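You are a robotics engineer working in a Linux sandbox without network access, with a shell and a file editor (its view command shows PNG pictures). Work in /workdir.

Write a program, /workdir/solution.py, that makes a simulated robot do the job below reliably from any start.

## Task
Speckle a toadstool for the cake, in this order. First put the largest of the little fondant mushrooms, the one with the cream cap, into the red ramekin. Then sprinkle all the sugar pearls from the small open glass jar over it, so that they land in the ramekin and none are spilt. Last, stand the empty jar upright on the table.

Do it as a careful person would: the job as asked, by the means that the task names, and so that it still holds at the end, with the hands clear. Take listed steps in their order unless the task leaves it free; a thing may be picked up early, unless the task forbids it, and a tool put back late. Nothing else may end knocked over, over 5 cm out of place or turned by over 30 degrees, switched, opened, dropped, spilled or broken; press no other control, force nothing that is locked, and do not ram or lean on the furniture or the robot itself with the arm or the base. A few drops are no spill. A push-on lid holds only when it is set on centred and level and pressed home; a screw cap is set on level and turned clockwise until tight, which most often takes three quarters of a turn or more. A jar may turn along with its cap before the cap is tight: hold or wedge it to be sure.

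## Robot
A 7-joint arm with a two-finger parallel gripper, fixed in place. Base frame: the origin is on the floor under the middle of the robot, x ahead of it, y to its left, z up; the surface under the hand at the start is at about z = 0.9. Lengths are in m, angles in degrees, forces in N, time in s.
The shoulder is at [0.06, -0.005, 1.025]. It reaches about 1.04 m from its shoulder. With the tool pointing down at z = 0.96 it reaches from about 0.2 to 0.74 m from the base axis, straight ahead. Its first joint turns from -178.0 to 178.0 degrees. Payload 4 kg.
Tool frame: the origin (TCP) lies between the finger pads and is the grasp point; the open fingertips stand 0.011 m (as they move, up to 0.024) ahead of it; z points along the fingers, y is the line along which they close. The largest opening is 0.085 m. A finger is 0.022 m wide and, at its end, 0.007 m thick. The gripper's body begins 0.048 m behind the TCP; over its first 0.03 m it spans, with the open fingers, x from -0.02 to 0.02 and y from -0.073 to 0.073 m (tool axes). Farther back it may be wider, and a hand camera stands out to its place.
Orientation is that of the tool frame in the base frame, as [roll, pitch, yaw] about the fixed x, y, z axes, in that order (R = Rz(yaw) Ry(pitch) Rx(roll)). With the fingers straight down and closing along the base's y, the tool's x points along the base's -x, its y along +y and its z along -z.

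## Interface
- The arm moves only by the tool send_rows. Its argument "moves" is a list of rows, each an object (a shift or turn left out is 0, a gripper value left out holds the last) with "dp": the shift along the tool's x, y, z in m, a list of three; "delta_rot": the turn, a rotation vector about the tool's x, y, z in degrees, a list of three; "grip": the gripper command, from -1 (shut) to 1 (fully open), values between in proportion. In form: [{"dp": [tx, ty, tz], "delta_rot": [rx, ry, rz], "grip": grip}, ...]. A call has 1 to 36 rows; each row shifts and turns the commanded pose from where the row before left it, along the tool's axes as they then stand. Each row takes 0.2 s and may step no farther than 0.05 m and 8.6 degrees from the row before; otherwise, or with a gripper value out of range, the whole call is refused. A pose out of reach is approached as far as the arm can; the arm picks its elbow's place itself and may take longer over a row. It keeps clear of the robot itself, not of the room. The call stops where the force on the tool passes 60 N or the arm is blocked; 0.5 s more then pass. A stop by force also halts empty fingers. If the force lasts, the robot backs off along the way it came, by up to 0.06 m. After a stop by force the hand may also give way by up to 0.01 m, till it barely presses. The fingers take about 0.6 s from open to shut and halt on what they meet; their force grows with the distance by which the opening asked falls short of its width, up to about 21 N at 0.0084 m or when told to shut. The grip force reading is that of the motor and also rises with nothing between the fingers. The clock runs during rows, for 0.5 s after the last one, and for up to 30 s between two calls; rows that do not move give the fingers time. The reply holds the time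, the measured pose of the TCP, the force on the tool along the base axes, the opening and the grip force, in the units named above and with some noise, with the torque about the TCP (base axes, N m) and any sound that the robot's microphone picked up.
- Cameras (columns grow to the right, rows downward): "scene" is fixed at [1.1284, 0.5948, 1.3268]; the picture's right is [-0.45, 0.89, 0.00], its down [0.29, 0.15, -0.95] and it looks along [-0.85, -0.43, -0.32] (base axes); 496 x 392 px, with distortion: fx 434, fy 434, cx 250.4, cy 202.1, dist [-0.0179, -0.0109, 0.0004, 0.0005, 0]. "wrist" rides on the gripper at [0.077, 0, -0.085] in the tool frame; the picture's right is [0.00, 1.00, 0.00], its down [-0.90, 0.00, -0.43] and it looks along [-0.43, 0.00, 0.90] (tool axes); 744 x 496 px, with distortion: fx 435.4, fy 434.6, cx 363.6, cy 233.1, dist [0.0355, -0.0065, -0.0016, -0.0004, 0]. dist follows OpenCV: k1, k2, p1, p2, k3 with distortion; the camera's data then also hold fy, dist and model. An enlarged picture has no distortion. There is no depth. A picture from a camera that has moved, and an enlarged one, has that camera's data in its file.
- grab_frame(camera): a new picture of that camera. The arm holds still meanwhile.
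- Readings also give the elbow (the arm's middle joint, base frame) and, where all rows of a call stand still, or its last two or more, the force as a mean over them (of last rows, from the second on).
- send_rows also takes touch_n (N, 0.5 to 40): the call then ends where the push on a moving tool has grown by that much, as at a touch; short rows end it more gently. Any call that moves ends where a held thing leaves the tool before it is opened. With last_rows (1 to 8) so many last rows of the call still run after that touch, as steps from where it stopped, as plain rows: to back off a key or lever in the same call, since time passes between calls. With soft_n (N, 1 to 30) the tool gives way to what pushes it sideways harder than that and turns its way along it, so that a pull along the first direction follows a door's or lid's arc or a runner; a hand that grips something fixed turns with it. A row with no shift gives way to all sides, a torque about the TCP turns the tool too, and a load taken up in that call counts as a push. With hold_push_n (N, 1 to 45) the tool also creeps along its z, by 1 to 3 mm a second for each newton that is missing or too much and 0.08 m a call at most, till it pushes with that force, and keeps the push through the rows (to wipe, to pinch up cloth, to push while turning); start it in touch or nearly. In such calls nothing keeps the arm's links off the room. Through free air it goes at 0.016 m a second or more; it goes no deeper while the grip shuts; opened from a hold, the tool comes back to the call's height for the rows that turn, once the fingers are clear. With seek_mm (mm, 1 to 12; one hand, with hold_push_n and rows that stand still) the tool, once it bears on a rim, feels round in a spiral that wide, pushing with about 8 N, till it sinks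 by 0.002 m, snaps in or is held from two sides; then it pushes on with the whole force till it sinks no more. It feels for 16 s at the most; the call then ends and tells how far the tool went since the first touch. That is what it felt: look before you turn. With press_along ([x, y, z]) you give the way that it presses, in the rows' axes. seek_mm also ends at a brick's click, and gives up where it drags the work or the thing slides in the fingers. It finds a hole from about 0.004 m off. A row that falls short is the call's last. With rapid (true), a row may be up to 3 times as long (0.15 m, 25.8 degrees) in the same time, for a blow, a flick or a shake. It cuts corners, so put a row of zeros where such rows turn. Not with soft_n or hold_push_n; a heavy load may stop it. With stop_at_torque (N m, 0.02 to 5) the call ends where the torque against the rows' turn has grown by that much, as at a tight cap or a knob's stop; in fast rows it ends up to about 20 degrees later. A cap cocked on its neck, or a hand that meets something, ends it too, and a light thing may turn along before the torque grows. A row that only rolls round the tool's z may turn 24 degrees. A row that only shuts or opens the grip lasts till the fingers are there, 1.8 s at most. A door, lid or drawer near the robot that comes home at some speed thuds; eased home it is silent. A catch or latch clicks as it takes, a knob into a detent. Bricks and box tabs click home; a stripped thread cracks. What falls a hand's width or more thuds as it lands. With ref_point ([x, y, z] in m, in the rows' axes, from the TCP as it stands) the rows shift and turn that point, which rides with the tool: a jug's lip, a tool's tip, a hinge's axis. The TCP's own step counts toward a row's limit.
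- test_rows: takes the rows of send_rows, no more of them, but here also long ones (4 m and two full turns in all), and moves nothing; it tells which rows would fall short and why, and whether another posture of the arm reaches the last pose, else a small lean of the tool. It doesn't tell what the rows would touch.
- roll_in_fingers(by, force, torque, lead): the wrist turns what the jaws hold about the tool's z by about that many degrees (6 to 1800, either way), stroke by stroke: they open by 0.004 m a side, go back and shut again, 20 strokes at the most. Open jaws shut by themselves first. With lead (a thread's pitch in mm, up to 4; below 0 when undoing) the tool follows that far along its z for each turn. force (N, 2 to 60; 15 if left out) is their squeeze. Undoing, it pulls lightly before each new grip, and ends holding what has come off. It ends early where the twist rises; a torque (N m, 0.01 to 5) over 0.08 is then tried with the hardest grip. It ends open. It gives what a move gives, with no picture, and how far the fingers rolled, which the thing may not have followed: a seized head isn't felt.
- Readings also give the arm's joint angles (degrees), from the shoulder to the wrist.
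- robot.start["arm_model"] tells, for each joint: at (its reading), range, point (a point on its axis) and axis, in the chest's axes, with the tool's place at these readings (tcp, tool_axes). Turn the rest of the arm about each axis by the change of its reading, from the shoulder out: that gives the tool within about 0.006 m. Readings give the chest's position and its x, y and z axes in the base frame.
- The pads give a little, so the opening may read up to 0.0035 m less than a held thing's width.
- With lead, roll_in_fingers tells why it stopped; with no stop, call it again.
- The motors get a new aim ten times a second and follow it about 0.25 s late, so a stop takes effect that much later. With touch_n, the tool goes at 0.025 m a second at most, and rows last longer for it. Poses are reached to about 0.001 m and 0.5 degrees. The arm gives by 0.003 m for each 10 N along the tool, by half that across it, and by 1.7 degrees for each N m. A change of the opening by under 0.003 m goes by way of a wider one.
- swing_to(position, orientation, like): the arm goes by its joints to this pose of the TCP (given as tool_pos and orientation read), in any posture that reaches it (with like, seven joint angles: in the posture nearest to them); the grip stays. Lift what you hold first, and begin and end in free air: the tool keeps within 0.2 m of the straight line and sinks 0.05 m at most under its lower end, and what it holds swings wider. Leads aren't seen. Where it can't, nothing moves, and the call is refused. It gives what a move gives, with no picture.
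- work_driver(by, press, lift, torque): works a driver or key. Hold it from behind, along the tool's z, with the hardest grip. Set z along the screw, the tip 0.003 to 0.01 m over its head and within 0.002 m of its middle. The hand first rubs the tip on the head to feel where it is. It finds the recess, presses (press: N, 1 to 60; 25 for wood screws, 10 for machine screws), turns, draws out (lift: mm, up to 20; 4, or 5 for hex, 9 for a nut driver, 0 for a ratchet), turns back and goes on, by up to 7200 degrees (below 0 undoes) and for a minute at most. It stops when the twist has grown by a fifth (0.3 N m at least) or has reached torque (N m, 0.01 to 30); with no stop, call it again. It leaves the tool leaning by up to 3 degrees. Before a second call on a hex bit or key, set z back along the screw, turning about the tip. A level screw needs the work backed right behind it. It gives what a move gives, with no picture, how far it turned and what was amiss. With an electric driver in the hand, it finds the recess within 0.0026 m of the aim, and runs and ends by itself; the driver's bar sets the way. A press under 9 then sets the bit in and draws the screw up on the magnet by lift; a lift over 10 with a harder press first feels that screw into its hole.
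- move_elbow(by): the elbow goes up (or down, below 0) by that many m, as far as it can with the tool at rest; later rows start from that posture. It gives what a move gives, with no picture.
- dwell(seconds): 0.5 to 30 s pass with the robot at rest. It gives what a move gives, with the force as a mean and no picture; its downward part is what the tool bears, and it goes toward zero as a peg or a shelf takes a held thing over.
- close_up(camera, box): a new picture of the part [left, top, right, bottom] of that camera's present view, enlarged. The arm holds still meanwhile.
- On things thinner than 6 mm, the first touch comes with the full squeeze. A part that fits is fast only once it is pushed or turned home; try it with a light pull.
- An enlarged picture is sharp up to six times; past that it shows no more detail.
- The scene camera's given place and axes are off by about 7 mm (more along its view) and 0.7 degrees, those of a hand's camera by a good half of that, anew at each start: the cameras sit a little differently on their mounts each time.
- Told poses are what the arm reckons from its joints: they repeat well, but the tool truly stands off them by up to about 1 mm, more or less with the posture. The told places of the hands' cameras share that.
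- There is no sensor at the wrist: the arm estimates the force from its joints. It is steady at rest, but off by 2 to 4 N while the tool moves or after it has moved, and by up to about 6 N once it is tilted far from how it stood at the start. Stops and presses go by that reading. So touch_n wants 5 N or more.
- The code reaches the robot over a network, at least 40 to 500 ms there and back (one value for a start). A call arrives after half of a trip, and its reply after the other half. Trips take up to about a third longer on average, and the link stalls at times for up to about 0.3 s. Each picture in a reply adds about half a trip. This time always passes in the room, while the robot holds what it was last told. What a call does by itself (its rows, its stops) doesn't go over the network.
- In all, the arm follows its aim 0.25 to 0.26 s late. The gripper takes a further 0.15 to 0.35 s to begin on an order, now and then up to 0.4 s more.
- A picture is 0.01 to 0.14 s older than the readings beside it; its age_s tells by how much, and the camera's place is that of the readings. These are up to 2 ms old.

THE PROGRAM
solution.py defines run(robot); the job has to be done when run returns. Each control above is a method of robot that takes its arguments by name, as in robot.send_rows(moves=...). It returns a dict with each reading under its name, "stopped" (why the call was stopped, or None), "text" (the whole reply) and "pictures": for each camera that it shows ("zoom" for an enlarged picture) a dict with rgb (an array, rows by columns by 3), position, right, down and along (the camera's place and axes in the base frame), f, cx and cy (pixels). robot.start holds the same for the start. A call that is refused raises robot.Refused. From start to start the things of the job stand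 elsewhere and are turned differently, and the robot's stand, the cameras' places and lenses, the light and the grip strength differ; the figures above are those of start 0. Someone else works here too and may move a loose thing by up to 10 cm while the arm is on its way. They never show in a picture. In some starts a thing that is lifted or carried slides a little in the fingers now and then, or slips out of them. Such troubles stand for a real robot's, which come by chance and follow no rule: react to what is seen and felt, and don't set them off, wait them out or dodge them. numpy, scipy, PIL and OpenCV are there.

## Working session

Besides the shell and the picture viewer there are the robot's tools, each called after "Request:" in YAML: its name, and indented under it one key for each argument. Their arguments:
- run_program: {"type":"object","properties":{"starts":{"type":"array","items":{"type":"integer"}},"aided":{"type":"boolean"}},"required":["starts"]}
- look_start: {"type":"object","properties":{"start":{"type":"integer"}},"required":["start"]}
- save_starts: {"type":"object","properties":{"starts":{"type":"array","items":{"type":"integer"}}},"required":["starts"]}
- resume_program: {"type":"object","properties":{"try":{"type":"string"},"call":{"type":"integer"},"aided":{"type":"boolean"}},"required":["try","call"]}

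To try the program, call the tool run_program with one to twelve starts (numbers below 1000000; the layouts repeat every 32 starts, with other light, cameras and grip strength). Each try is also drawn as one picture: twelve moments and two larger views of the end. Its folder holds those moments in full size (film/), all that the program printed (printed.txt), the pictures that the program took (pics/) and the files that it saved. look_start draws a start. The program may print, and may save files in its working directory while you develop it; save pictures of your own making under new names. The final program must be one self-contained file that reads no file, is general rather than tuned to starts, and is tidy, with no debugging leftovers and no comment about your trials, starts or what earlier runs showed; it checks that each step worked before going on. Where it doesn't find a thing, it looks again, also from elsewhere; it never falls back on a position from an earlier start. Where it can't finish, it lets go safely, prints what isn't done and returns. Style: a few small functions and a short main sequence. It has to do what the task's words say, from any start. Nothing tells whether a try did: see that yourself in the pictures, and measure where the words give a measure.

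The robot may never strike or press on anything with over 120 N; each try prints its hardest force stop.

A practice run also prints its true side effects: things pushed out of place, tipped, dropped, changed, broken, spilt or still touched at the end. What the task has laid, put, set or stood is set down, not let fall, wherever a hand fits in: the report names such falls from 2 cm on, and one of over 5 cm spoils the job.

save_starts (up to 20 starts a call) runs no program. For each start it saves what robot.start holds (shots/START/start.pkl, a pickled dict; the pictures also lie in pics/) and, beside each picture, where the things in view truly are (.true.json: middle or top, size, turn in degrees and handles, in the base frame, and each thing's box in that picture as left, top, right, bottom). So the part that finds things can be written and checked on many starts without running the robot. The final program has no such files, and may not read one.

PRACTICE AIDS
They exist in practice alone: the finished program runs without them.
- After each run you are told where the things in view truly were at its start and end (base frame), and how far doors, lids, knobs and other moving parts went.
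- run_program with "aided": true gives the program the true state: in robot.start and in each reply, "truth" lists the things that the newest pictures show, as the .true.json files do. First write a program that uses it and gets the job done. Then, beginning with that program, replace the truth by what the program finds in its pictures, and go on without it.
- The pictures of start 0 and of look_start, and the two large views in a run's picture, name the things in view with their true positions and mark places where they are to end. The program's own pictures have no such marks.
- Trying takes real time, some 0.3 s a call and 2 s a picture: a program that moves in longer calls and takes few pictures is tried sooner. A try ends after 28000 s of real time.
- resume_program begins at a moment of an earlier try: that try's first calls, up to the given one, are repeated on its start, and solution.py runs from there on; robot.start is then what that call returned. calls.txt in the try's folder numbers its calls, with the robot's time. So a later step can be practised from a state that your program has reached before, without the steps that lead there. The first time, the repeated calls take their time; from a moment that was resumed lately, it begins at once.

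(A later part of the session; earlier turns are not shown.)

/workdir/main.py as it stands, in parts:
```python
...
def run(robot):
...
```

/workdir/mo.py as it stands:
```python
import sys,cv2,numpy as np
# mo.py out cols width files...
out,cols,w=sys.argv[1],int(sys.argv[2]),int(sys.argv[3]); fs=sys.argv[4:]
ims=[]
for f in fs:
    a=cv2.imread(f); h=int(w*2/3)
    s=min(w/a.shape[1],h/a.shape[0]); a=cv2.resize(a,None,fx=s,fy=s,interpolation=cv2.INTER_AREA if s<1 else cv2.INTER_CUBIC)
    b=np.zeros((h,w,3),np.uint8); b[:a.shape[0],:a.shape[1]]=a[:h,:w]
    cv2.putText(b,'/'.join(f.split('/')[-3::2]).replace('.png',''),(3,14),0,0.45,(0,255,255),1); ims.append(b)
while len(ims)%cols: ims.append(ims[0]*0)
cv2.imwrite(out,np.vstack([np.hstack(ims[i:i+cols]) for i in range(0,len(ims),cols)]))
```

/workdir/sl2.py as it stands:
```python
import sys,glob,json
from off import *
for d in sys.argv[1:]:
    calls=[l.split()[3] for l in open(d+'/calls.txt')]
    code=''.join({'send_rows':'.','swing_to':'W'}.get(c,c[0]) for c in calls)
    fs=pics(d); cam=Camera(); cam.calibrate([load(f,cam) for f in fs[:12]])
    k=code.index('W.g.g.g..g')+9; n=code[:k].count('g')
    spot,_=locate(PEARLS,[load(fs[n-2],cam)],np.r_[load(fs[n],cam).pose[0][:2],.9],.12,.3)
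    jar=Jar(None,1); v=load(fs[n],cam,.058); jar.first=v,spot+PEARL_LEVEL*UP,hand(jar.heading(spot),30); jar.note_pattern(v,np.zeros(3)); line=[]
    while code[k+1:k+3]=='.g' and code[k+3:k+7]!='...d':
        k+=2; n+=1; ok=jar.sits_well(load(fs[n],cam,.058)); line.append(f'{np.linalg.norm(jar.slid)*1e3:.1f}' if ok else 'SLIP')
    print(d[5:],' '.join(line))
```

Request:
run_program:
  starts: [1081,1082,1083,1085,1086,1087,2049,2053,2061,2068,2069,2071]
  aided: false

```text
start 1081: the program ran to its end; ended at 193 s after 131 calls; force stops 0; side effects: none; picture: runs/072_start1081/film.png
truly, at the start (base frame, m): fondant mushroom middle [0.542, -0.009, 0.913], turned -150.0 degrees; ramekin middle [0.53, 0.344, 0.923], turned -124.0 degrees; open jar of sugar pearls middle [0.561, 0.145, 0.942], turned 54.0 degrees; work table top [0.544, 0.361, 0.9], turned 135.0 degrees; unpainted meringue drop middle [0.16, 0.345, 0.912], turned 128.0 degrees; unpainted meringue drop middle [0.146, 0.377, 0.914], turned 138.0 degrees; unpainted meringue drop middle [0.188, 0.377, 0.911], turned 127.0 degrees; unpainted meringue drop middle [0.108, 0.362, 0.91], turned 144.0 degrees; meringue stem middle [0.125, 0.309, 0.909], turned 129.0 degrees; unpainted meringue drop middle [0.185, 0.328, 0.908], turned 130.0 degrees; half painted meringue drop middle [0.139, 0.41, 0.914], turned 139.0 degrees; unpainted meringue drop middle [0.189, 0.297, 0.91], turned 137.0 degrees; yellow painted meringue drop middle [0.135, 0.27, 0.915], turned 138.0 degrees; yellow painted meringue mushroom cap middle [0.075, 0.342, 0.91], turned 135.0 degrees; pink painted meringue drop middle [0.182, 0.269, 0.912], turned 131.0 degrees; unpainted meringue drop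 middle [0.19, 0.416, 0.912], turned 147.0 degrees
truly, at the end (base frame, m): fondant mushroom middle [0.533, 0.341, 0.921], turned -139.0 degrees; ramekin middle [0.53, 0.344, 0.923], turned -124.0 degrees; open jar of sugar pearls middle [0.629, 0.273, 0.942], turned 43.0 degrees; work table top [0.544, 0.361, 0.9], turned 135.0 degrees; unpainted meringue drop middle [0.38, 0.363, 0.909], turned 144.0 degrees; unpainted meringue drop middle [0.418, 0.397, 0.909], turned 144.0 degrees; unpainted meringue mushroom cap middle [0.333, 0.334, 0.91], turned 137.0 degrees; meringue stem middle [0.347, 0.381, 0.908], turned 137.0 degrees; paint plate middle [0.376, 0.159, 0.91], turned 135.0 degrees; unpainted meringue mushroom cap middle [0.374, 0.414, 0.911], turned 139.0 degrees; unpainted meringue mushroom cap middle [0.415, 0.438, 0.91], turned 133.0 degrees; unpainted meringue drop middle [0.276, 0.269, 0.909], turned 146.0 degrees; chocolatey teaspoon middle [0.431, 0.079, 0.924], turned 119.0 degrees; unpainted meringue mushroom cap middle [0.308, 0.407, 0.91], turned 125.0 degrees; wide paintbrush middle [0.249, 0.247, 0.909], turned 63.0 degrees; ganache lump middle [0.382, 0.089, 0.921], turned -173.0 degrees
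truly, parts that move: phone side button slides from 0 (shut) to 1 (open) mm: -0 at the start, -0 to -0 on the way, -0 at the end; blue plunger slides from 0 (shut) to 5 (open) mm: -0 at the start, -0 to -0 on the way, -0 at the end

start 1082: the program ran to its end; ended at 229 s after 131 calls; force stops 0; side effects: none; picture: runs/072_start1082/film.png
truly, at the start (base frame, m): fondant mushroom middle [0.542, -0.009, 0.913], turned -150.0 degrees; ramekin middle [0.651, 0.279, 0.923], turned -142.0 degrees; open jar of sugar pearls middle [0.528, 0.112, 0.942], turned -53.0 degrees; work table top [0.544, 0.361, 0.9], turned 135.0 degrees; chocolatey teaspoon middle [0.431, 0.079, 0.924], turned 119.0 degrees; ganache lump middle [0.382, 0.089, 0.921], turned -173.0 degrees; paint plate middle [0.376, 0.159, 0.91], turned 135.0 degrees; unpainted meringue mushroom cap middle [0.333, 0.334, 0.91], turned 137.0 degrees; wide paintbrush middle [0.249, 0.247, 0.909], turned 63.0 degrees; unpainted meringue drop middle [0.38, 0.363, 0.909], turned 144.0 degrees; white chocolate button middle [0.591, 0.035, 0.904], turned 135.0 degrees; white chocolate button middle [0.617, 0.061, 0.904], turned 135.0 degrees; fondant mushroom middle [0.595, 0.012, 0.908], turned -39.0 degrees; unpainted meringue drop middle [0.225, 0.268, 0.912], turned 143.0 degrees; white chocolate button middle [0.606, 0.032, 0.904], turned 135.0 degrees; meringue stem middle [0.347, 0.381, 0.908], turned 137.0 degrees
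truly, at the end (base frame, m): fondant mushroom middle [0.655, 0.272, 0.921], turned -149.0 degrees; ramekin middle [0.651, 0.279, 0.923], turned -142.0 degrees; open jar of sugar pearls middle [0.609, 0.164, 0.942], turned -60.0 degrees; work table top [0.544, 0.361, 0.9], turned 135.0 degrees; chocolatey teaspoon middle [0.431, 0.079, 0.924], turned 119.0 degrees; cling film scrap middle [0.673, 0.096, 0.903], its own corners [[0.716, 0.112, 0.906], [0.639, 0.126, 0.901], [0.634, 0.078, 0.907], [0.707, 0.066, 0.907]], 92% lying open; white chocolate button middle [0.617, 0.061, 0.904], turned 135.0 degrees; paint plate middle [0.376, 0.159, 0.91], turned 135.0 degrees; white chocolate button middle [0.591, 0.035, 0.904], turned 135.0 degrees; ganache lump middle [0.382, 0.089, 0.921], turned -173.0 degrees; white chocolate button middle [0.606, 0.032, 0.904], turned 135.0 degrees; unpainted meringue drop middle [0.418, 0.397, 0.909], turned 144.0 degrees; white chocolate button middle [0.623, 0.03, 0.904], turned 135.0 degrees; fondant mushroom middle [0.595, 0.012, 0.908], turned -39.0 degrees; white chocolate button middle [0.638, 0.02, 0.904], turned 135.0 degrees; unpainted meringue mushroom cap middle [0.333, 0.334, 0.91], turned 137.0 degrees
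truly, parts that move: phone side button slides from 0 (shut) to 1 (open) mm: -0 at the start, -0 to -0 on the way, -0 at the end; blue plunger slides from 0 (shut) to 5 (open) mm: -0 at the start, -0 to -0 on the way, -0 at the end

start 1083: the program ran to its end; ended at 230 s after 155 calls; force stops 0; side effects: none; picture: runs/072_start1083/film.png
truly, at the start (base frame, m): fondant mushroom middle [0.506, 0.027, 0.913], turned -150.0 degrees; ramekin middle [0.614, 0.38, 0.923], turned 45.0 degrees; open jar of sugar pearls middle [0.313, -0.024, 0.942], turned -43.0 degrees; work table top [0.509, 0.396, 0.9], turned 135.0 degrees; ganache lump middle [0.347, 0.125, 0.921], turned -173.0 degrees; chocolatey teaspoon middle [0.395, 0.115, 0.924], turned 119.0 degrees; fine paintbrush middle [0.49, -0.022, 0.904], turned -170.0 degrees; paint plate middle [0.341, 0.194, 0.91], turned 135.0 degrees; fondant mushroom middle [0.545, 0.014, 0.907], turned 155.0 degrees; fondant mushroom middle [0.56, 0.047, 0.908], turned -39.0 degrees; white chocolate button middle [0.556, 0.071, 0.904], turned 135.0 degrees; phone side button middle [0.466, -0.138, 0.905], slid to -0.0 (shut 0.0, open 0.001); blue plunger middle [0.607, 0.007, 0.931], slid to -0.0 (shut 0.0, open 0.005); white chocolate button middle [0.571, 0.068, 0.904], turned 135.0 degrees; white chocolate chunk middle [0.181, 0.109, 0.906], turned 147.0 degrees; fondant mushroom middle [0.592, -0.045, 0.91], turned -21.0 degrees
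truly, at the end (base frame, m): fondant mushroom middle [0.617, 0.375, 0.921], turned -140.0 degrees; ramekin middle [0.614, 0.38, 0.923], turned 45.0 degrees; open jar of sugar pearls middle [0.729, 0.33, 0.942], turned -59.0 degrees; work table top [0.509, 0.396, 0.9], turned 135.0 degrees; unpainted meringue drop middle [0.383, 0.433, 0.909], turned 144.0 degrees; unpainted meringue drop middle [0.344, 0.399, 0.909], turned 144.0 degrees; unpainted meringue mushroom cap middle [0.38, 0.473, 0.91], turned 133.0 degrees; paint plate middle [0.341, 0.194, 0.91], turned 135.0 degrees; chocolatey teaspoon middle [0.395, 0.115, 0.924], turned 119.0 degrees; cling film scrap middle [0.638, 0.132, 0.903], its own corners [[0.68, 0.147, 0.906], [0.603, 0.161, 0.901], [0.598, 0.114, 0.907], [0.671, 0.101, 0.907]], 92% lying open; unpainted meringue mushroom cap middle [0.338, 0.449, 0.911], turned 139.0 degrees; unpainted meringue mushroom cap middle [0.297, 0.37, 0.91], turned 137.0 degrees; white chocolate button middle [0.581, 0.096, 0.904], turned 135.0 degrees; ganache lump middle [0.347, 0.125, 0.921], turned -173.0 degrees; white chocolate button middle [0.556, 0.071, 0.904], turned 135.0 degrees; white chocolate button middle [0.571, 0.068, 0.904], turned 135.0 degrees
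truly, parts that move: phone side button slides from 0 (shut) to 1 (open) mm: -0 at the start, -0 to -0 on the way, -0 at the end; blue plunger slides from 0 (shut) to 5 (open) mm: -0 at the start, -0 to -0 on the way, -0 at the end

start 1085: the program ran to its end; ended at 262 s after 160 calls; force stops 0; side effects: none; picture: runs/072_start1085/film.png
truly, at the start (base frame, m): fondant mushroom middle [0.542, 0.062, 0.913], turned -150.0 degrees; ramekin middle [0.682, 0.394, 0.923], turned 61.0 degrees; open jar of sugar pearls middle [0.327, 0.025, 0.942], turned -45.0 degrees; work table top [0.544, 0.431, 0.9], turned 135.0 degrees; phone side button middle [0.502, -0.103, 0.905], slid to -0.0 (shut 0.0, open 0.001); phone middle [0.546, -0.118, 0.905], turned 128.0 degrees; fine paintbrush middle [0.526, 0.014, 0.904], turned -170.0 degrees; ganache lump middle [0.382, 0.16, 0.921], turned -173.0 degrees; chocolatey teaspoon middle [0.431, 0.15, 0.924], turned 119.0 degrees; fondant mushroom middle [0.58, 0.049, 0.907], turned 155.0 degrees; icing lump middle [0.624, -0.135, 0.906], turned 74.0 degrees; fondant mushroom middle [0.628, -0.01, 0.91], turned -21.0 degrees; white chocolate chunk middle [0.216, 0.144, 0.906], turned 147.0 degrees; blue plunger middle [0.642, 0.042, 0.931], slid to -0.0 (shut 0.0, open 0.005); icing spatula middle [0.638, -0.181, 0.907], turned 74.0 degrees; fondant mushroom middle [0.595, 0.083, 0.908], turned -39.0 degrees
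truly, at the end (base frame, m): fondant mushroom middle [0.738, 0.45, 0.921], turned -143.0 degrees; ramekin middle [0.732, 0.453, 0.923], turned 59.0 degrees; open jar of sugar pearls middle [0.708, 0.331, 0.942], turned -74.0 degrees; work table top [0.544, 0.431, 0.9], turned 135.0 degrees; cling film scrap middle [0.673, 0.167, 0.903], its own corners [[0.716, 0.183, 0.906], [0.639, 0.197, 0.901], [0.634, 0.149, 0.907], [0.707, 0.136, 0.907]], 92% lying open; unpainted meringue mushroom cap middle [0.415, 0.509, 0.91], turned 133.0 degrees; white chocolate button middle [0.617, 0.132, 0.904], turned 135.0 degrees; unpainted meringue mushroom cap middle [0.374, 0.485, 0.911], turned 139.0 degrees; white chocolate button middle [0.591, 0.106, 0.904], turned 135.0 degrees; white chocolate button middle [0.606, 0.103, 0.904], turned 135.0 degrees; white chocolate button middle [0.623, 0.101, 0.904], turned 135.0 degrees; white chocolate button middle [0.638, 0.091, 0.904], turned 135.0 degrees; unpainted meringue drop middle [0.366, 0.529, 0.91], turned 145.0 degrees; chocolatey teaspoon middle [0.431, 0.15, 0.924], turned 119.0 degrees; unpainted meringue mushroom cap middle [0.333, 0.405, 0.91], turned 137.0 degrees; fondant mushroom middle [0.595, 0.083, 0.908], turned -39.0 degrees
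truly, parts that move: phone side button slides from 0 (shut) to 1 (open) mm: -0 at the start, -0 to -0 on the way, -0 at the end; blue plunger slides from 0 (shut) to 5 (open) mm: -0 at the start, -0 to -0 on the way, -0 at the end

start 1086: the program ran to its end; ended at 222 s after 161 calls; force stops 0; side effects: none; picture: runs/072_start1086/film.png
truly, at the start (base frame, m): fondant mushroom middle [0.577, 0.027, 0.913], turned -150.0 degrees; ramekin middle [0.595, 0.337, 0.923], turned 113.0 degrees; open jar of sugar pearls middle [0.38, 0.032, 0.942], turned 127.0 degrees; work table top [0.58, 0.396, 0.9], turned 135.0 degrees; unpainted meringue drop middle [0.311, 0.305, 0.909], turned 146.0 degrees; wide paintbrush middle [0.284, 0.283, 0.909], turned 63.0 degrees; unpainted meringue drop middle [0.293, 0.348, 0.909], turned 147.0 degrees; unpainted meringue mushroom cap middle [0.368, 0.37, 0.91], turned 137.0 degrees; unpainted meringue drop middle [0.261, 0.304, 0.912], turned 143.0 degrees; meringue stem middle [0.277, 0.356, 0.906], turned 139.0 degrees; unpainted meringue drop middle [0.295, 0.263, 0.91], turned 131.0 degrees; unpainted meringue drop middle [0.313, 0.394, 0.908], turned 129.0 degrees; unpainted meringue drop middle [0.28, 0.404, 0.912], turned 123.0 degrees; unpainted meringue drop middle [0.224, 0.333, 0.91], turned 137.0 degrees; pink painted meringue drop middle [0.217, 0.304, 0.912], turned 131.0 degrees; meringue stem middle [0.382, 0.417, 0.908], turned 137.0 degrees
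truly, at the end (base frame, m): fondant mushroom middle [0.601, 0.327, 0.921], turned -143.0 degrees; ramekin middle [0.595, 0.337, 0.923], turned 114.0 degrees; open jar of sugar pearls middle [0.689, 0.263, 0.942], turned 108.0 degrees; work table top [0.58, 0.396, 0.9], turned 135.0 degrees; paint plate middle [0.412, 0.194, 0.91], turned 135.0 degrees; chocolatey teaspoon middle [0.466, 0.115, 0.924], turned 119.0 degrees; unpainted meringue drop middle [0.415, 0.399, 0.909], turned 144.0 degrees; unpainted meringue mushroom cap middle [0.368, 0.37, 0.91], turned 137.0 degrees; ganache lump middle [0.418, 0.125, 0.921], turned -173.0 degrees; unpainted meringue drop middle [0.453, 0.433, 0.909], turned 144.0 degrees; meringue stem middle [0.382, 0.417, 0.908], turned 137.0 degrees; unpainted meringue drop middle [0.311, 0.305, 0.909], turned 146.0 degrees; unpainted meringue mushroom cap middle [0.409, 0.449, 0.911], turned 139.0 degrees; unpainted meringue mushroom cap middle [0.45, 0.473, 0.91], turned 133.0 degrees; wide paintbrush middle [0.284, 0.283, 0.909], turned 63.0 degrees; unpainted meringue mushroom cap middle [0.343, 0.442, 0.91], turned 125.0 degrees
truly, parts that move: phone side button slides from 0 (shut) to 1 (open) mm: -0 at the start, -0 to -0 on the way, -0 at the end; blue plunger slides from 0 (shut) to 5 (open) mm: -0 at the start, -0 to -0 on the way, -0 at the end

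start 1087: the program ran to its end; ended at 265 s after 155 calls; force stops 0; side effects: none; picture: runs/072_start1087/film.png
truly, at the start (base frame, m): fondant mushroom middle [0.542, -0.009, 0.913], turned -150.0 degrees; ramekin middle [0.713, 0.334, 0.923], turned 151.0 degrees; open jar of sugar pearls middle [0.325, -0.006, 0.942], turned 55.0 degrees; work table top [0.544, 0.361, 0.9], turned 135.0 degrees; unpainted meringue drop middle [0.16, 0.345, 0.912], turned 128.0 degrees; unpainted meringue drop middle [0.189, 0.297, 0.91], turned 137.0 degrees; unpainted meringue drop middle [0.185, 0.328, 0.908], turned 130.0 degrees; unpainted meringue drop middle [0.188, 0.377, 0.911], turned 127.0 degrees; unpainted meringue drop middle [0.146, 0.377, 0.914], turned 138.0 degrees; pink painted meringue drop middle [0.182, 0.269, 0.912], turned 131.0 degrees; yellow painted meringue drop middle [0.135, 0.27, 0.915], turned 138.0 degrees; meringue stem middle [0.125, 0.309, 0.909], turned 129.0 degrees; unpainted meringue drop middle [0.244, 0.369, 0.912], turned 123.0 degrees; unpainted meringue drop middle [0.225, 0.268, 0.912], turned 143.0 degrees; meringue stem middle [0.242, 0.321, 0.906], turned 139.0 degrees; unpainted meringue drop middle [0.257, 0.313, 0.909], turned 147.0 degrees
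truly, at the end (base frame, m): fondant mushroom middle [0.719, 0.326, 0.921], turned -147.0 degrees; ramekin middle [0.713, 0.334, 0.923], turned 151.0 degrees; open jar of sugar pearls middle [0.667, 0.221, 0.942], turned 35.0 degrees; work table top [0.544, 0.361, 0.9], turned 135.0 degrees; cling film scrap middle [0.673, 0.096, 0.903], its own corners [[0.716, 0.112, 0.906], [0.639, 0.126, 0.901], [0.634, 0.078, 0.907], [0.707, 0.066, 0.907]], 92% lying open; white chocolate button middle [0.617, 0.061, 0.904], turned 135.0 degrees; unpainted meringue drop middle [0.418, 0.397, 0.909], turned 144.0 degrees; unpainted meringue drop middle [0.38, 0.363, 0.909], turned 144.0 degrees; white chocolate button middle [0.591, 0.035, 0.904], turned 135.0 degrees; unpainted meringue mushroom cap middle [0.415, 0.438, 0.91], turned 133.0 degrees; white chocolate button middle [0.623, 0.03, 0.904], turned 135.0 degrees; chocolatey teaspoon middle [0.431, 0.079, 0.924], turned 119.0 degrees; white chocolate button middle [0.638, 0.02, 0.904], turned 135.0 degrees; fondant mushroom middle [0.595, 0.012, 0.908], turned -39.0 degrees; paint plate middle [0.376, 0.159, 0.91], turned 135.0 degrees; unpainted meringue mushroom cap middle [0.374, 0.414, 0.911], turned 139.0 degrees
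truly, parts that move: phone side button slides from 0 (shut) to 1 (open) mm: -0 at the start, -0 to -0 on the way, -0 at the end; blue plunger slides from 0 (shut) to 5 (open) mm: -0 at the start, -0 to -0 on the way, -0 at the end

start 2049: the program ran to its end; ended at 252 s after 163 calls; force stops 0; side effects: none; picture: runs/072_start2049/film.png
truly, at the start (base frame, m): fondant mushroom middle [0.577, 0.027, 0.913], turned -150.0 degrees; ramekin middle [0.681, 0.269, 0.923], turned -39.0 degrees; open jar of sugar pearls middle [0.361, -0.003, 0.942], turned 23.0 degrees; work table top [0.58, 0.396, 0.9], turned 135.0 degrees; paint plate middle [0.412, 0.194, 0.91], turned 135.0 degrees; ganache lump middle [0.418, 0.125, 0.921], turned -173.0 degrees; chocolatey teaspoon middle [0.466, 0.115, 0.924], turned 119.0 degrees; unpainted meringue drop middle [0.295, 0.263, 0.91], turned 131.0 degrees; unpainted meringue drop middle [0.311, 0.305, 0.909], turned 146.0 degrees; wide paintbrush middle [0.284, 0.283, 0.909], turned 63.0 degrees; unpainted meringue mushroom cap middle [0.368, 0.37, 0.91], turned 137.0 degrees; unpainted meringue drop middle [0.261, 0.304, 0.912], turned 143.0 degrees; unpainted meringue drop middle [0.293, 0.348, 0.909], turned 147.0 degrees; unpainted meringue drop middle [0.415, 0.399, 0.909], turned 144.0 degrees; white chocolate chunk middle [0.252, 0.109, 0.906], turned 147.0 degrees; unpainted meringue drop middle [0.313, 0.394, 0.908], turned 129.0 degrees
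truly, at the end (base frame, m): fondant mushroom middle [0.681, 0.267, 0.921], turned -153.0 degrees; ramekin middle [0.681, 0.269, 0.923], turned -39.0 degrees; open jar of sugar pearls middle [0.612, 0.166, 0.942], turned 11.0 degrees; work table top [0.58, 0.396, 0.9], turned 135.0 degrees; chocolatey teaspoon middle [0.466, 0.115, 0.924], turned 119.0 degrees; white chocolate button middle [0.652, 0.096, 0.904], turned 135.0 degrees; cling film scrap middle [0.709, 0.132, 0.903], its own corners [[0.751, 0.147, 0.906], [0.674, 0.161, 0.901], [0.669, 0.114, 0.907], [0.742, 0.101, 0.907]], 92% lying open; white chocolate button middle [0.627, 0.071, 0.904], turned 135.0 degrees; paint plate middle [0.412, 0.194, 0.91], turned 135.0 degrees; white chocolate button middle [0.642, 0.068, 0.904], turned 135.0 degrees; ganache lump middle [0.418, 0.125, 0.921], turned -173.0 degrees; fondant mushroom middle [0.631, 0.047, 0.908], turned -39.0 degrees; white chocolate button middle [0.659, 0.066, 0.904], turned 135.0 degrees; white chocolate button middle [0.673, 0.055, 0.904], turned 135.0 degrees; white chocolate button middle [0.67, 0.034, 0.904], turned 135.0 degrees; fondant mushroom middle [0.615, 0.014, 0.907], turned 155.0 degrees
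truly, parts that move: phone side button slides from 0 (shut) to 1 (open) mm: -0 at the start, -0 to -0 on the way, -0 at the end; blue plunger slides from 0 (shut) to 5 (open) mm: -0 at the start, -0 to -0 on the way, -0 at the end

start 2053: the program ran to its end; ended at 241 s after 155 calls; force stops 0; side effects: none; picture: runs/072_start2053/film.png
truly, at the start (base frame, m): fondant mushroom middle [0.506, -0.044, 0.913], turned -150.0 degrees; ramekin middle [0.605, 0.324, 0.923], turned -135.0 degrees; open jar of sugar pearls middle [0.32, -0.069, 0.942], turned 93.0 degrees; work table top [0.509, 0.325, 0.9], turned 135.0 degrees; chocolatey teaspoon middle [0.395, 0.044, 0.924], turned 119.0 degrees; ganache lump middle [0.347, 0.054, 0.921], turned -173.0 degrees; paint plate middle [0.341, 0.124, 0.91], turned 135.0 degrees; fine paintbrush middle [0.49, -0.092, 0.904], turned -170.0 degrees; fondant mushroom middle [0.56, -0.024, 0.908], turned -39.0 degrees; white chocolate button middle [0.556, 0.0, 0.904], turned 135.0 degrees; white chocolate chunk middle [0.181, 0.038, 0.906], turned 147.0 degrees; fondant mushroom middle [0.545, -0.057, 0.907], turned 155.0 degrees; white chocolate button middle [0.571, -0.003, 0.904], turned 135.0 degrees; white chocolate button middle [0.581, 0.026, 0.904], turned 135.0 degrees; white chocolate button middle [0.588, -0.005, 0.904], turned 135.0 degrees; blue plunger middle [0.607, -0.064, 0.931], slid to -0.0 (shut 0.0, open 0.005)
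truly, at the end (base frame, m): fondant mushroom middle [0.608, 0.321, 0.921], turned -145.0 degrees; ramekin middle [0.605, 0.324, 0.923], turned -135.0 degrees; open jar of sugar pearls middle [0.711, 0.261, 0.942], turned 87.0 degrees; work table top [0.509, 0.325, 0.9], turned 135.0 degrees; unpainted meringue mushroom cap middle [0.38, 0.403, 0.91], turned 133.0 degrees; unpainted meringue mushroom cap middle [0.338, 0.379, 0.911], turned 139.0 degrees; meringue stem middle [0.312, 0.346, 0.908], turned 137.0 degrees; unpainted meringue mushroom cap middle [0.297, 0.299, 0.91], turned 137.0 degrees; paint plate middle [0.341, 0.124, 0.91], turned 135.0 degrees; chocolatey teaspoon middle [0.395, 0.044, 0.924], turned 119.0 degrees; unpainted meringue drop middle [0.331, 0.423, 0.91], turned 145.0 degrees; cling film scrap middle [0.638, 0.061, 0.903], its own corners [[0.68, 0.077, 0.906], [0.603, 0.09, 0.901], [0.598, 0.043, 0.907], [0.671, 0.03, 0.907]], 92% lying open; unpainted meringue drop middle [0.308, 0.417, 0.91], turned 143.0 degrees; white chocolate button middle [0.581, 0.026, 0.904], turned 135.0 degrees; unpainted meringue mushroom cap middle [0.273, 0.372, 0.91], turned 125.0 degrees; ganache lump middle [0.347, 0.054, 0.921], turned -173.0 degrees
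truly, parts that move: blue plunger slides from 0 (shut) to 5 (open) mm: -0 at the start, -0 to -0 on the way, -0 at the end; phone side button slides from 0 (shut) to 1 (open) mm: -0 at the start, -0 to -0 on the way, -0 at the end

start 2061: the program ran to its end; ended at 252 s after 147 calls; force stops 0; side effects: none; picture: runs/072_start2061/film.png
truly, at the start (base frame, m): fondant mushroom middle [0.542, 0.062, 0.913], turned -150.0 degrees; ramekin middle [0.496, 0.331, 0.923], turned 126.0 degrees; open jar of sugar pearls middle [0.317, 0.06, 0.942], turned 132.0 degrees; work table top [0.544, 0.431, 0.9], turned 135.0 degrees; paint plate middle [0.376, 0.23, 0.91], turned 135.0 degrees; unpainted meringue drop middle [0.276, 0.34, 0.909], turned 146.0 degrees; unpainted meringue drop middle [0.26, 0.298, 0.91], turned 131.0 degrees; ganache lump middle [0.382, 0.16, 0.921], turned -173.0 degrees; wide paintbrush middle [0.249, 0.318, 0.909], turned 63.0 degrees; chocolatey teaspoon middle [0.431, 0.15, 0.924], turned 119.0 degrees; unpainted meringue mushroom cap middle [0.333, 0.405, 0.91], turned 137.0 degrees; unpainted meringue drop middle [0.257, 0.384, 0.909], turned 147.0 degrees; unpainted meringue drop middle [0.225, 0.339, 0.912], turned 143.0 degrees; unpainted meringue drop middle [0.38, 0.434, 0.909], turned 144.0 degrees; meringue stem middle [0.242, 0.391, 0.906], turned 139.0 degrees; unpainted meringue drop middle [0.278, 0.429, 0.908], turned 129.0 degrees
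truly, at the end (base frame, m): fondant mushroom middle [0.576, 0.318, 0.921], turned -143.0 degrees; ramekin middle [0.573, 0.323, 0.923], turned 126.0 degrees; open jar of sugar pearls middle [0.698, 0.322, 0.942], turned 102.0 degrees; work table top [0.544, 0.431, 0.9], turned 135.0 degrees; chocolatey teaspoon middle [0.431, 0.15, 0.924], turned 119.0 degrees; paint plate middle [0.376, 0.23, 0.91], turned 135.0 degrees; ganache lump middle [0.382, 0.16, 0.921], turned -173.0 degrees; white chocolate button middle [0.617, 0.132, 0.904], turned 135.0 degrees; white chocolate button middle [0.591, 0.106, 0.904], turned 135.0 degrees; unpainted meringue drop middle [0.38, 0.434, 0.909], turned 144.0 degrees; unpainted meringue mushroom cap middle [0.333, 0.405, 0.91], turned 137.0 degrees; white chocolate button middle [0.606, 0.103, 0.904], turned 135.0 degrees; fondant mushroom middle [0.595, 0.083, 0.908], turned -39.0 degrees; unpainted meringue drop middle [0.418, 0.468, 0.909], turned 144.0 degrees; unpainted meringue drop middle [0.276, 0.34, 0.909], turned 146.0 degrees; cling film scrap middle [0.673, 0.167, 0.903], its own corners [[0.716, 0.183, 0.906], [0.639, 0.197, 0.901], [0.634, 0.149, 0.907], [0.707, 0.136, 0.907]], 92% lying open
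truly, parts that move: phone side button slides from 0 (shut) to 1 (open) mm: -0 at the start, -0 to -0 on the way, -0 at the end; blue plunger slides from 0 (shut) to 5 (open) mm: -0 at the start, -0 to -0 on the way, -0 at the end

start 2068: the program ran to its end; ended at 234 s after 174 calls; force stops 0; side effects: none; picture: runs/072_start2068/film.png
truly, at the start (base frame, m): fondant mushroom middle [0.577, 0.027, 0.913], turned -150.0 degrees; ramekin middle [0.536, 0.341, 0.923], turned 17.0 degrees; open jar of sugar pearls middle [0.31, 0.04, 0.942], turned 38.0 degrees; work table top [0.58, 0.396, 0.9], turned 135.0 degrees; ganache lump middle [0.418, 0.125, 0.921], turned -173.0 degrees; paint plate middle [0.412, 0.194, 0.91], turned 135.0 degrees; chocolatey teaspoon middle [0.466, 0.115, 0.924], turned 119.0 degrees; white chocolate chunk middle [0.252, 0.109, 0.906], turned 147.0 degrees; unpainted meringue drop middle [0.295, 0.263, 0.91], turned 131.0 degrees; wide paintbrush middle [0.284, 0.283, 0.909], turned 63.0 degrees; unpainted meringue drop middle [0.311, 0.305, 0.909], turned 146.0 degrees; unpainted meringue drop middle [0.261, 0.304, 0.912], turned 143.0 degrees; meringue stem middle [0.209, 0.276, 0.909], turned 141.0 degrees; pink painted meringue drop middle [0.217, 0.304, 0.912], turned 131.0 degrees; unpainted meringue drop middle [0.293, 0.348, 0.909], turned 147.0 degrees; unpainted meringue drop middle [0.224, 0.333, 0.91], turned 137.0 degrees
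truly, at the end (base frame, m): fondant mushroom middle [0.538, 0.337, 0.921], turned -140.0 degrees; ramekin middle [0.536, 0.341, 0.923], turned 17.0 degrees; open jar of sugar pearls middle [0.637, 0.27, 0.942], turned 17.0 degrees; work table top [0.58, 0.396, 0.9], turned 135.0 degrees; paint plate middle [0.412, 0.194, 0.91], turned 135.0 degrees; unpainted meringue mushroom cap middle [0.368, 0.37, 0.91], turned 137.0 degrees; unpainted meringue drop middle [0.415, 0.399, 0.909], turned 144.0 degrees; chocolatey teaspoon middle [0.466, 0.115, 0.924], turned 119.0 degrees; unpainted meringue drop middle [0.311, 0.305, 0.909], turned 146.0 degrees; ganache lump middle [0.418, 0.125, 0.921], turned -173.0 degrees; meringue stem middle [0.382, 0.417, 0.908], turned 137.0 degrees; unpainted meringue drop middle [0.453, 0.433, 0.909], turned 144.0 degrees; wide paintbrush middle [0.284, 0.283, 0.909], turned 63.0 degrees; unpainted meringue mushroom cap middle [0.409, 0.449, 0.911], turned 139.0 degrees; unpainted meringue drop middle [0.261, 0.304, 0.912], turned 143.0 degrees; unpainted meringue mushroom cap middle [0.343, 0.442, 0.91], turned 125.0 degrees
truly, parts that move: phone side button slides from 0 (shut) to 1 (open) mm: -0 at the start, -0 to -0 on the way, -0 at the end; blue plunger slides from 0 (shut) to 5 (open) mm: -0 at the start, -0 to -0 on the way, -0 at the end

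start 2069: the program ran to its end; ended at 225 s after 155 calls; force stops 0; side effects: none; picture: runs/072_start2069/film.png
truly, at the start (base frame, m): fondant mushroom middle [0.506, 0.098, 0.913], turned -150.0 degrees; ramekin middle [0.518, 0.481, 0.923], turned -111.0 degrees; open jar of sugar pearls middle [0.313, 0.034, 0.942], turned 118.0 degrees; work table top [0.509, 0.467, 0.9], turned 135.0 degrees; ganache lump middle [0.347, 0.196, 0.921], turned -173.0 degrees; paint plate middle [0.341, 0.265, 0.91], turned 135.0 degrees; chocolatey teaspoon middle [0.395, 0.185, 0.924], turned 119.0 degrees; unpainted meringue drop middle [0.224, 0.334, 0.91], turned 131.0 degrees; white chocolate chunk middle [0.181, 0.179, 0.906], turned 147.0 degrees; wide paintbrush middle [0.214, 0.353, 0.909], turned 63.0 degrees; unpainted meringue drop middle [0.241, 0.375, 0.909], turned 146.0 degrees; unpainted meringue drop middle [0.19, 0.374, 0.912], turned 143.0 degrees; meringue stem middle [0.138, 0.346, 0.909], turned 141.0 degrees; unpainted meringue drop middle [0.222, 0.419, 0.909], turned 147.0 degrees; pink painted meringue drop middle [0.146, 0.375, 0.912], turned 131.0 degrees; unpainted meringue mushroom cap middle [0.297, 0.44, 0.91], turned 137.0 degrees
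truly, at the end (base frame, m): fondant mushroom middle [0.518, 0.479, 0.921], turned -129.0 degrees; ramekin middle [0.518, 0.481, 0.923], turned -111.0 degrees; open jar of sugar pearls middle [0.63, 0.43, 0.942], turned 93.0 degrees; work table top [0.509, 0.467, 0.9], turned 135.0 degrees; unpainted meringue drop middle [0.383, 0.504, 0.909], turned 144.0 degrees; unpainted meringue mushroom cap middle [0.297, 0.44, 0.91], turned 137.0 degrees; unpainted meringue mushroom cap middle [0.38, 0.544, 0.91], turned 133.0 degrees; unpainted meringue mushroom cap middle [0.338, 0.52, 0.911], turned 139.0 degrees; paint plate middle [0.341, 0.265, 0.91], turned 135.0 degrees; unpainted meringue drop middle [0.331, 0.564, 0.91], turned 145.0 degrees; chocolatey teaspoon middle [0.395, 0.185, 0.924], turned 119.0 degrees; unpainted meringue mushroom cap middle [0.273, 0.513, 0.91], turned 125.0 degrees; unpainted meringue drop middle [0.241, 0.375, 0.909], turned 146.0 degrees; unpainted meringue drop middle [0.308, 0.559, 0.91], turned 143.0 degrees; ganache lump middle [0.347, 0.196, 0.921], turned -173.0 degrees; wide paintbrush middle [0.214, 0.353, 0.909], turned 63.0 degrees
truly, parts that move: phone side button slides from 0 (shut) to 1 (open) mm: -0 at the start, -0 to -0 on the way, -0 at the end; blue plunger slides from 0 (shut) to 5 (open) mm: -0 at the start, -0 to -0 on the way, -0 at the end

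start 2071: the program ran to its end; ended at 229 s after 167 calls; force stops 0; side effects: none; picture: runs/072_start2071/film.png
truly, at the start (base frame, m): fondant mushroom middle [0.506, 0.027, 0.913], turned -150.0 degrees; ramekin middle [0.643, 0.437, 0.923], turned 170.0 degrees; open jar of sugar pearls middle [0.296, 0.027, 0.942], turned -119.0 degrees; work table top [0.509, 0.396, 0.9], turned 135.0 degrees; unpainted meringue drop middle [0.19, 0.304, 0.912], turned 143.0 degrees; wide paintbrush middle [0.214, 0.283, 0.909], turned 63.0 degrees; unpainted meringue drop middle [0.222, 0.348, 0.909], turned 147.0 degrees; unpainted meringue drop middle [0.241, 0.305, 0.909], turned 146.0 degrees; unpainted meringue drop middle [0.153, 0.333, 0.91], turned 137.0 degrees; pink painted meringue drop middle [0.146, 0.304, 0.912], turned 131.0 degrees; meringue stem middle [0.206, 0.356, 0.906], turned 139.0 degrees; unpainted meringue drop middle [0.224, 0.263, 0.91], turned 131.0 degrees; unpainted meringue drop middle [0.149, 0.363, 0.908], turned 130.0 degrees; meringue stem middle [0.138, 0.276, 0.909], turned 141.0 degrees; unpainted meringue drop middle [0.209, 0.404, 0.912], turned 123.0 degrees; unpainted meringue drop middle [0.243, 0.394, 0.908], turned 129.0 degrees
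truly, at the end (base frame, m): fondant mushroom middle [0.645, 0.436, 0.921], turned -138.0 degrees; ramekin middle [0.643, 0.437, 0.923], turned 170.0 degrees; open jar of sugar pearls middle [0.739, 0.36, 0.942], turned -153.0 degrees; work table top [0.509, 0.396, 0.9], turned 135.0 degrees; unpainted meringue drop middle [0.383, 0.433, 0.909], turned 144.0 degrees; unpainted meringue mushroom cap middle [0.38, 0.473, 0.91], turned 133.0 degrees; unpainted meringue drop middle [0.344, 0.399, 0.909], turned 144.0 degrees; unpainted meringue mushroom cap middle [0.338, 0.449, 0.911], turned 139.0 degrees; meringue stem middle [0.312, 0.417, 0.908], turned 137.0 degrees; unpainted meringue drop middle [0.331, 0.493, 0.91], turned 145.0 degrees; cling film scrap middle [0.638, 0.132, 0.903], its own corners [[0.68, 0.147, 0.906], [0.603, 0.161, 0.901], [0.598, 0.114, 0.907], [0.671, 0.101, 0.907]], 92% lying open; unpainted meringue mushroom cap middle [0.297, 0.37, 0.91], turned 137.0 degrees; unpainted meringue drop middle [0.308, 0.488, 0.91], turned 143.0 degrees; paint plate middle [0.341, 0.194, 0.91], turned 135.0 degrees; chocolatey teaspoon middle [0.395, 0.115, 0.924], turned 119.0 degrees; unpainted meringue mushroom cap middle [0.273, 0.442, 0.91], turned 125.0 degrees
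truly, parts that move: phone side button slides from 0 (shut) to 1 (open) mm: -0 at the start, -0 to -0 on the way, -0 at the end; blue plunger slides from 0 (shut) to 5 (open) mm: -0 at the start, -0 to -0 on the way, -0 at the end
```

```bash
cd /workdir && for d in runs/072_*; do echo "$d [$(cat $d/printed.txt)] $(awk '{c=substr($4,1,1); if($4=="swing_to")c="W"; if($4=="send_rows")c="."; printf "%s",c}' $d/calls.txt)"; done; python sl2.py runs/072_* 2>&1 | tail -14; python mo.py m.png 6 320 $(for d in runs/072_*; do ls $d/pics/*_wrist.png | tail -2; done); md5sum solution.py runs/072_start2071/solution.py
```

```text
runs/072_start1081 [] Wg.g.g.g.g.g.g.g.g.g.g.g.g....d..g.g....g..Wg.g.g.g.g.g.g.g.g.g.g.gWg.g.g.g.g.g.g.g.g.g.g.g.g.gW.g.g.g..g.g.g.g.g.g.g...d..g...g.Wg
runs/072_start1082 [] Wg.g.g.g.g.g.g.g.g.g.g.g.g....d..g.g....g..Wg.g.g.g.g.g.g.g.g.g.g.gWg.g.g.g.g.g.g.g.g.g.g.g.gW.g.g.g..g.g.g.g.g.g.g.g...d..g...g.Wg
runs/072_start1083 [] Wg.g.g.g.g.g.g.g.g.g.g.g.g........d..g....g..Wg.g.g.g.g.g.g.g.g.g.g.gWg.g.g.g.g.g.g.g.g.g.g.g.g.g.g.g.gW.g.g.g..g.g.g.g.g.g.g.g.g.g.g.g.g.g.g...d..g...g.Wg
runs/072_start1085 [] Wg.g.g.g.g.g.g.g.g.g.g.g.g......d..d..g.g....g..Wg.g.g.g.g.g.g.g.g.g.g.gWg.g.g.g.g.g.g.g.g.g.g.g.g.g.g.gW.g.g.g..g.g.g.g.g.g.g.g.g.g.g.g.g.g.g.g.g...d..g...g.Wg
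runs/072_start1086 [] Wg.g.g.g.g.g.g.g.g.g.g.g.g....d..g....g..Wg.g.g.g.g.g.g.g.g.g.g.gWg.g.g.g.g.g.g.g.g.g.g.g.g.g.g.gW.g.g.g..g.g.g.g.g.g.g.g....g.g.g..g.g.g.g.g.g.g.g...d..g...g.Wg
runs/072_start1087 [] Wg.g.g.g.g.g.g.g.g.g.g.g.g........d..g....g..Wg.g.g.g.g.g.g.g.g.g.g.gWg.g.g.g.g.g.g.g.g.g.g.g.g.g.g.gW.g.g.g..g.g.g.g.g.g.g.g.g.g.g.g.g.g.g.g...d..g...g.Wg
runs/072_start2049 [] Wg.g.g.g.g.g.g.g.g.g.g.g.g......................d..g....g..Wg.g.g.g.g.g.g.g.g.g.g.gWg.g.g.g.g.g.g.g.g.g.g.g.g.g.gW.g.g.g..g.g.g.g.g.g.g.g.g.g.g.g.g.g...d..g...g.Wg
runs/072_start2053 [] Wg.g.g.g.g.g.g.g.g.g.g.g.g......d..g....g..Wg.g.g.g.g.g.g.g.g.g.g.gWg.g.g.g.g.g.g.g.g.g.g.g.g.g.g.g.g.gW.g.g.g..g.g.g.g.g.g.g.g.g.g.g.g.g.g.g...d..g...g.Wg
runs/072_start2061 [] Wg.g.g.g.g.g.g.g.g.g.g.g.g........d..g.g....g..Wg.g.g.g.g.g.g.g.g.g.g.gWg.g.g.g.g.g.g.g.g.g.g.g.g.gW.g.g.g..g.g.g.g.g.g.g.g.g.g.g.g.g...d..g...g.Wg
runs/072_start2068 [] Wg.g.g.g.g.g.g.g.g.g.g.g.g..................d....d..d..d..g....g..Wg.g.g.g.g.g.g.g.g.g.g.gWg.g.g.g.g.g.g.g.g.g.g.g.g.g.g.gW.g.g.g..g.g.g.g.g.g.g.g.g.g.g.g.g.g.g...d..g...g.Wg
runs/072_start2069 [] Wg.g.g.g.g.g.g.g.g.g.g.g.g......d..g....g..Wg.g.g.g.g.g.g.g.g.g.g.gWg.g.g.g.g.g.g.g.g.g.g.g.g.g.g.g.gW.g.g.g..g.g.g.g.g.g.g.g.g.g.g.g.g.g.g.g...d..g...g.Wg
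runs/072_start2071 [] Wg.g.g.g.g.g.g.g.g.g.g.g.g..........d......d..d..g....g..Wg.g.g.g.g.g.g.g.g.g.g.gWg.g.g.g.g.g.g.g.g.g.g.g.g.g.g.gW.g.g.g..g.g.g.g.g.g.g.g.g.g.g.g.g.g.g.g...d..g...g.Wg
072_start1081 0.0 0.0 0.0 0.0 0.0
072_start1082 0.0 0.0 0.0 0.0 0.0 0.0
072_start1083 0.0 0.0 0.3 0.0 0.0 0.0 0.0 0.0 0.3 0.0 1.0 0.0 0.0
072_start1085 0.0 0.0 0.0 0.0 0.0 0.0 0.0 0.0 0.0 0.0 2.3 2.3 2.8 2.3 2.3
072_start1086 0.0 0.0 0.3 0.3 0.0 0.0 SLIP
072_start1087 0.0 0.0 0.0 0.0 0.0 0.0 0.0 0.0 0.0 0.0 0.1 0.1 0.1 0.1
072_start2049 0.0 0.0 0.0 0.0 0.0 0.0 0.0 0.0 0.0 0.0 0.0 0.0
072_start2053 0.0 0.0 0.0 0.0 0.3 0.0 0.0 0.0 0.0 0.0 0.0 0.0 0.0
072_start2061 0.0 0.0 0.0 0.0 0.0 0.3 0.0 0.0 0.0 0.0 0.0
072_start2068 0.0 0.0 0.0 0.0 0.0 0.0 0.0 0.0 0.0 0.0 0.0 0.0 0.0
072_start2069 0.0 0.0 0.0 0.0 0.0 0.4 0.5 0.5 0.5 1.3 1.0 1.0 1.0 1.0
072_start2071 0.0 0.0 0.0 0.0 0.0 0.0 0.0 0.0 0.0 0.0 1.0 0.0 0.0 0.0
c6228860380707b112ad37353b224f4d  solution.py
c6228860380707b112ad37353b224f4d  runs/072_start2071/solution.py
```

View /workdir/m.png

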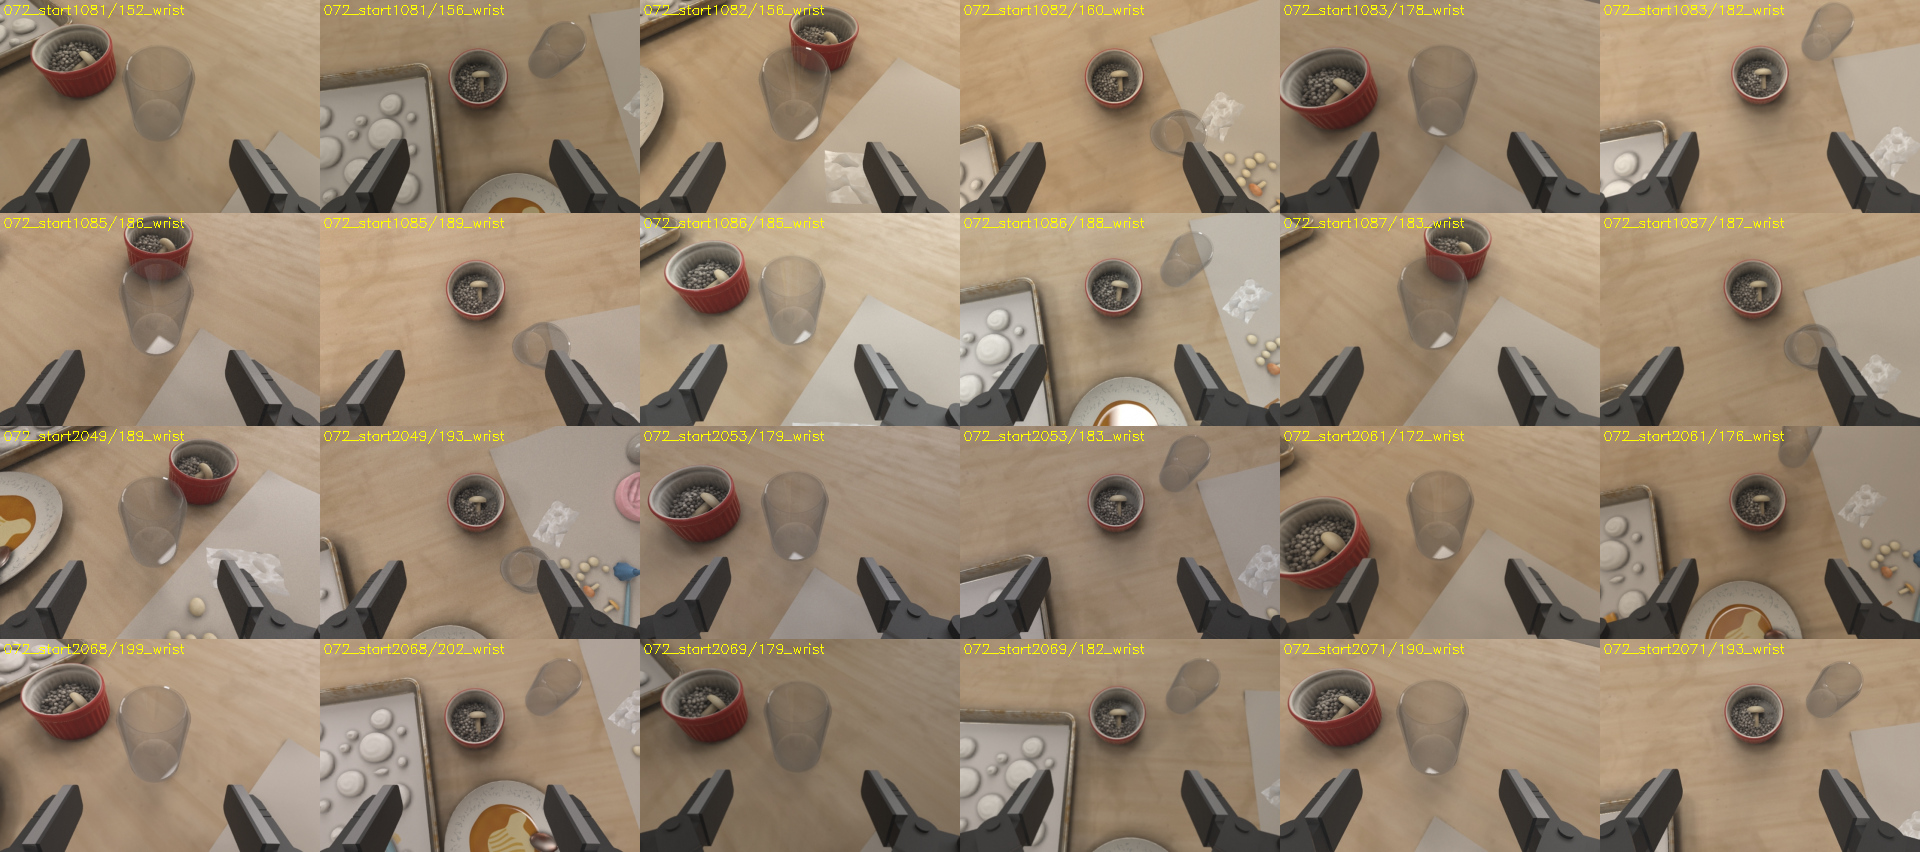

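```bash
cd /workdir && python sl.py runs/072_start1086 && python - <<'EOF'
import glob,subprocess
d='runs/072_start1086'
code=''.join({'send_rows':'.','swing_to':'W'}.get(c,c[0]) for c in [l.split()[3] for l in open(d+'/calls.txt')])
n=code[:code.index('g....g.g.g..g')].count('g'); fs=sorted(glob.glob(d+'/pics/*_wrist.png'))[1:]
subprocess.run(['python','mo.py','m.png','4','400',fs[n-1],fs[n],fs[n+1],fs[n+4]])
EOF
```

```text
072_start1086 first 1.00/ 0.0 0.97/ 0.0 0.97/ 0.3 0.96/ 0.3 0.97/ 0.0 0.97/ 0.0 0.77/11.1
              prev  1.00/ 0.0 0.98/ 0.0 0.98/ 0.3 0.99/ 0.0 0.98/ 0.3 0.99/ 0.0 0.79/11.2
```

View /workdir/m.png

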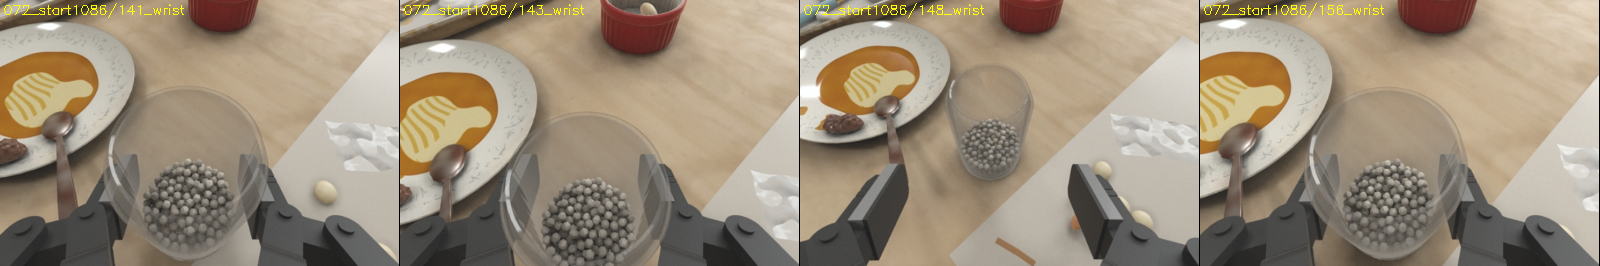

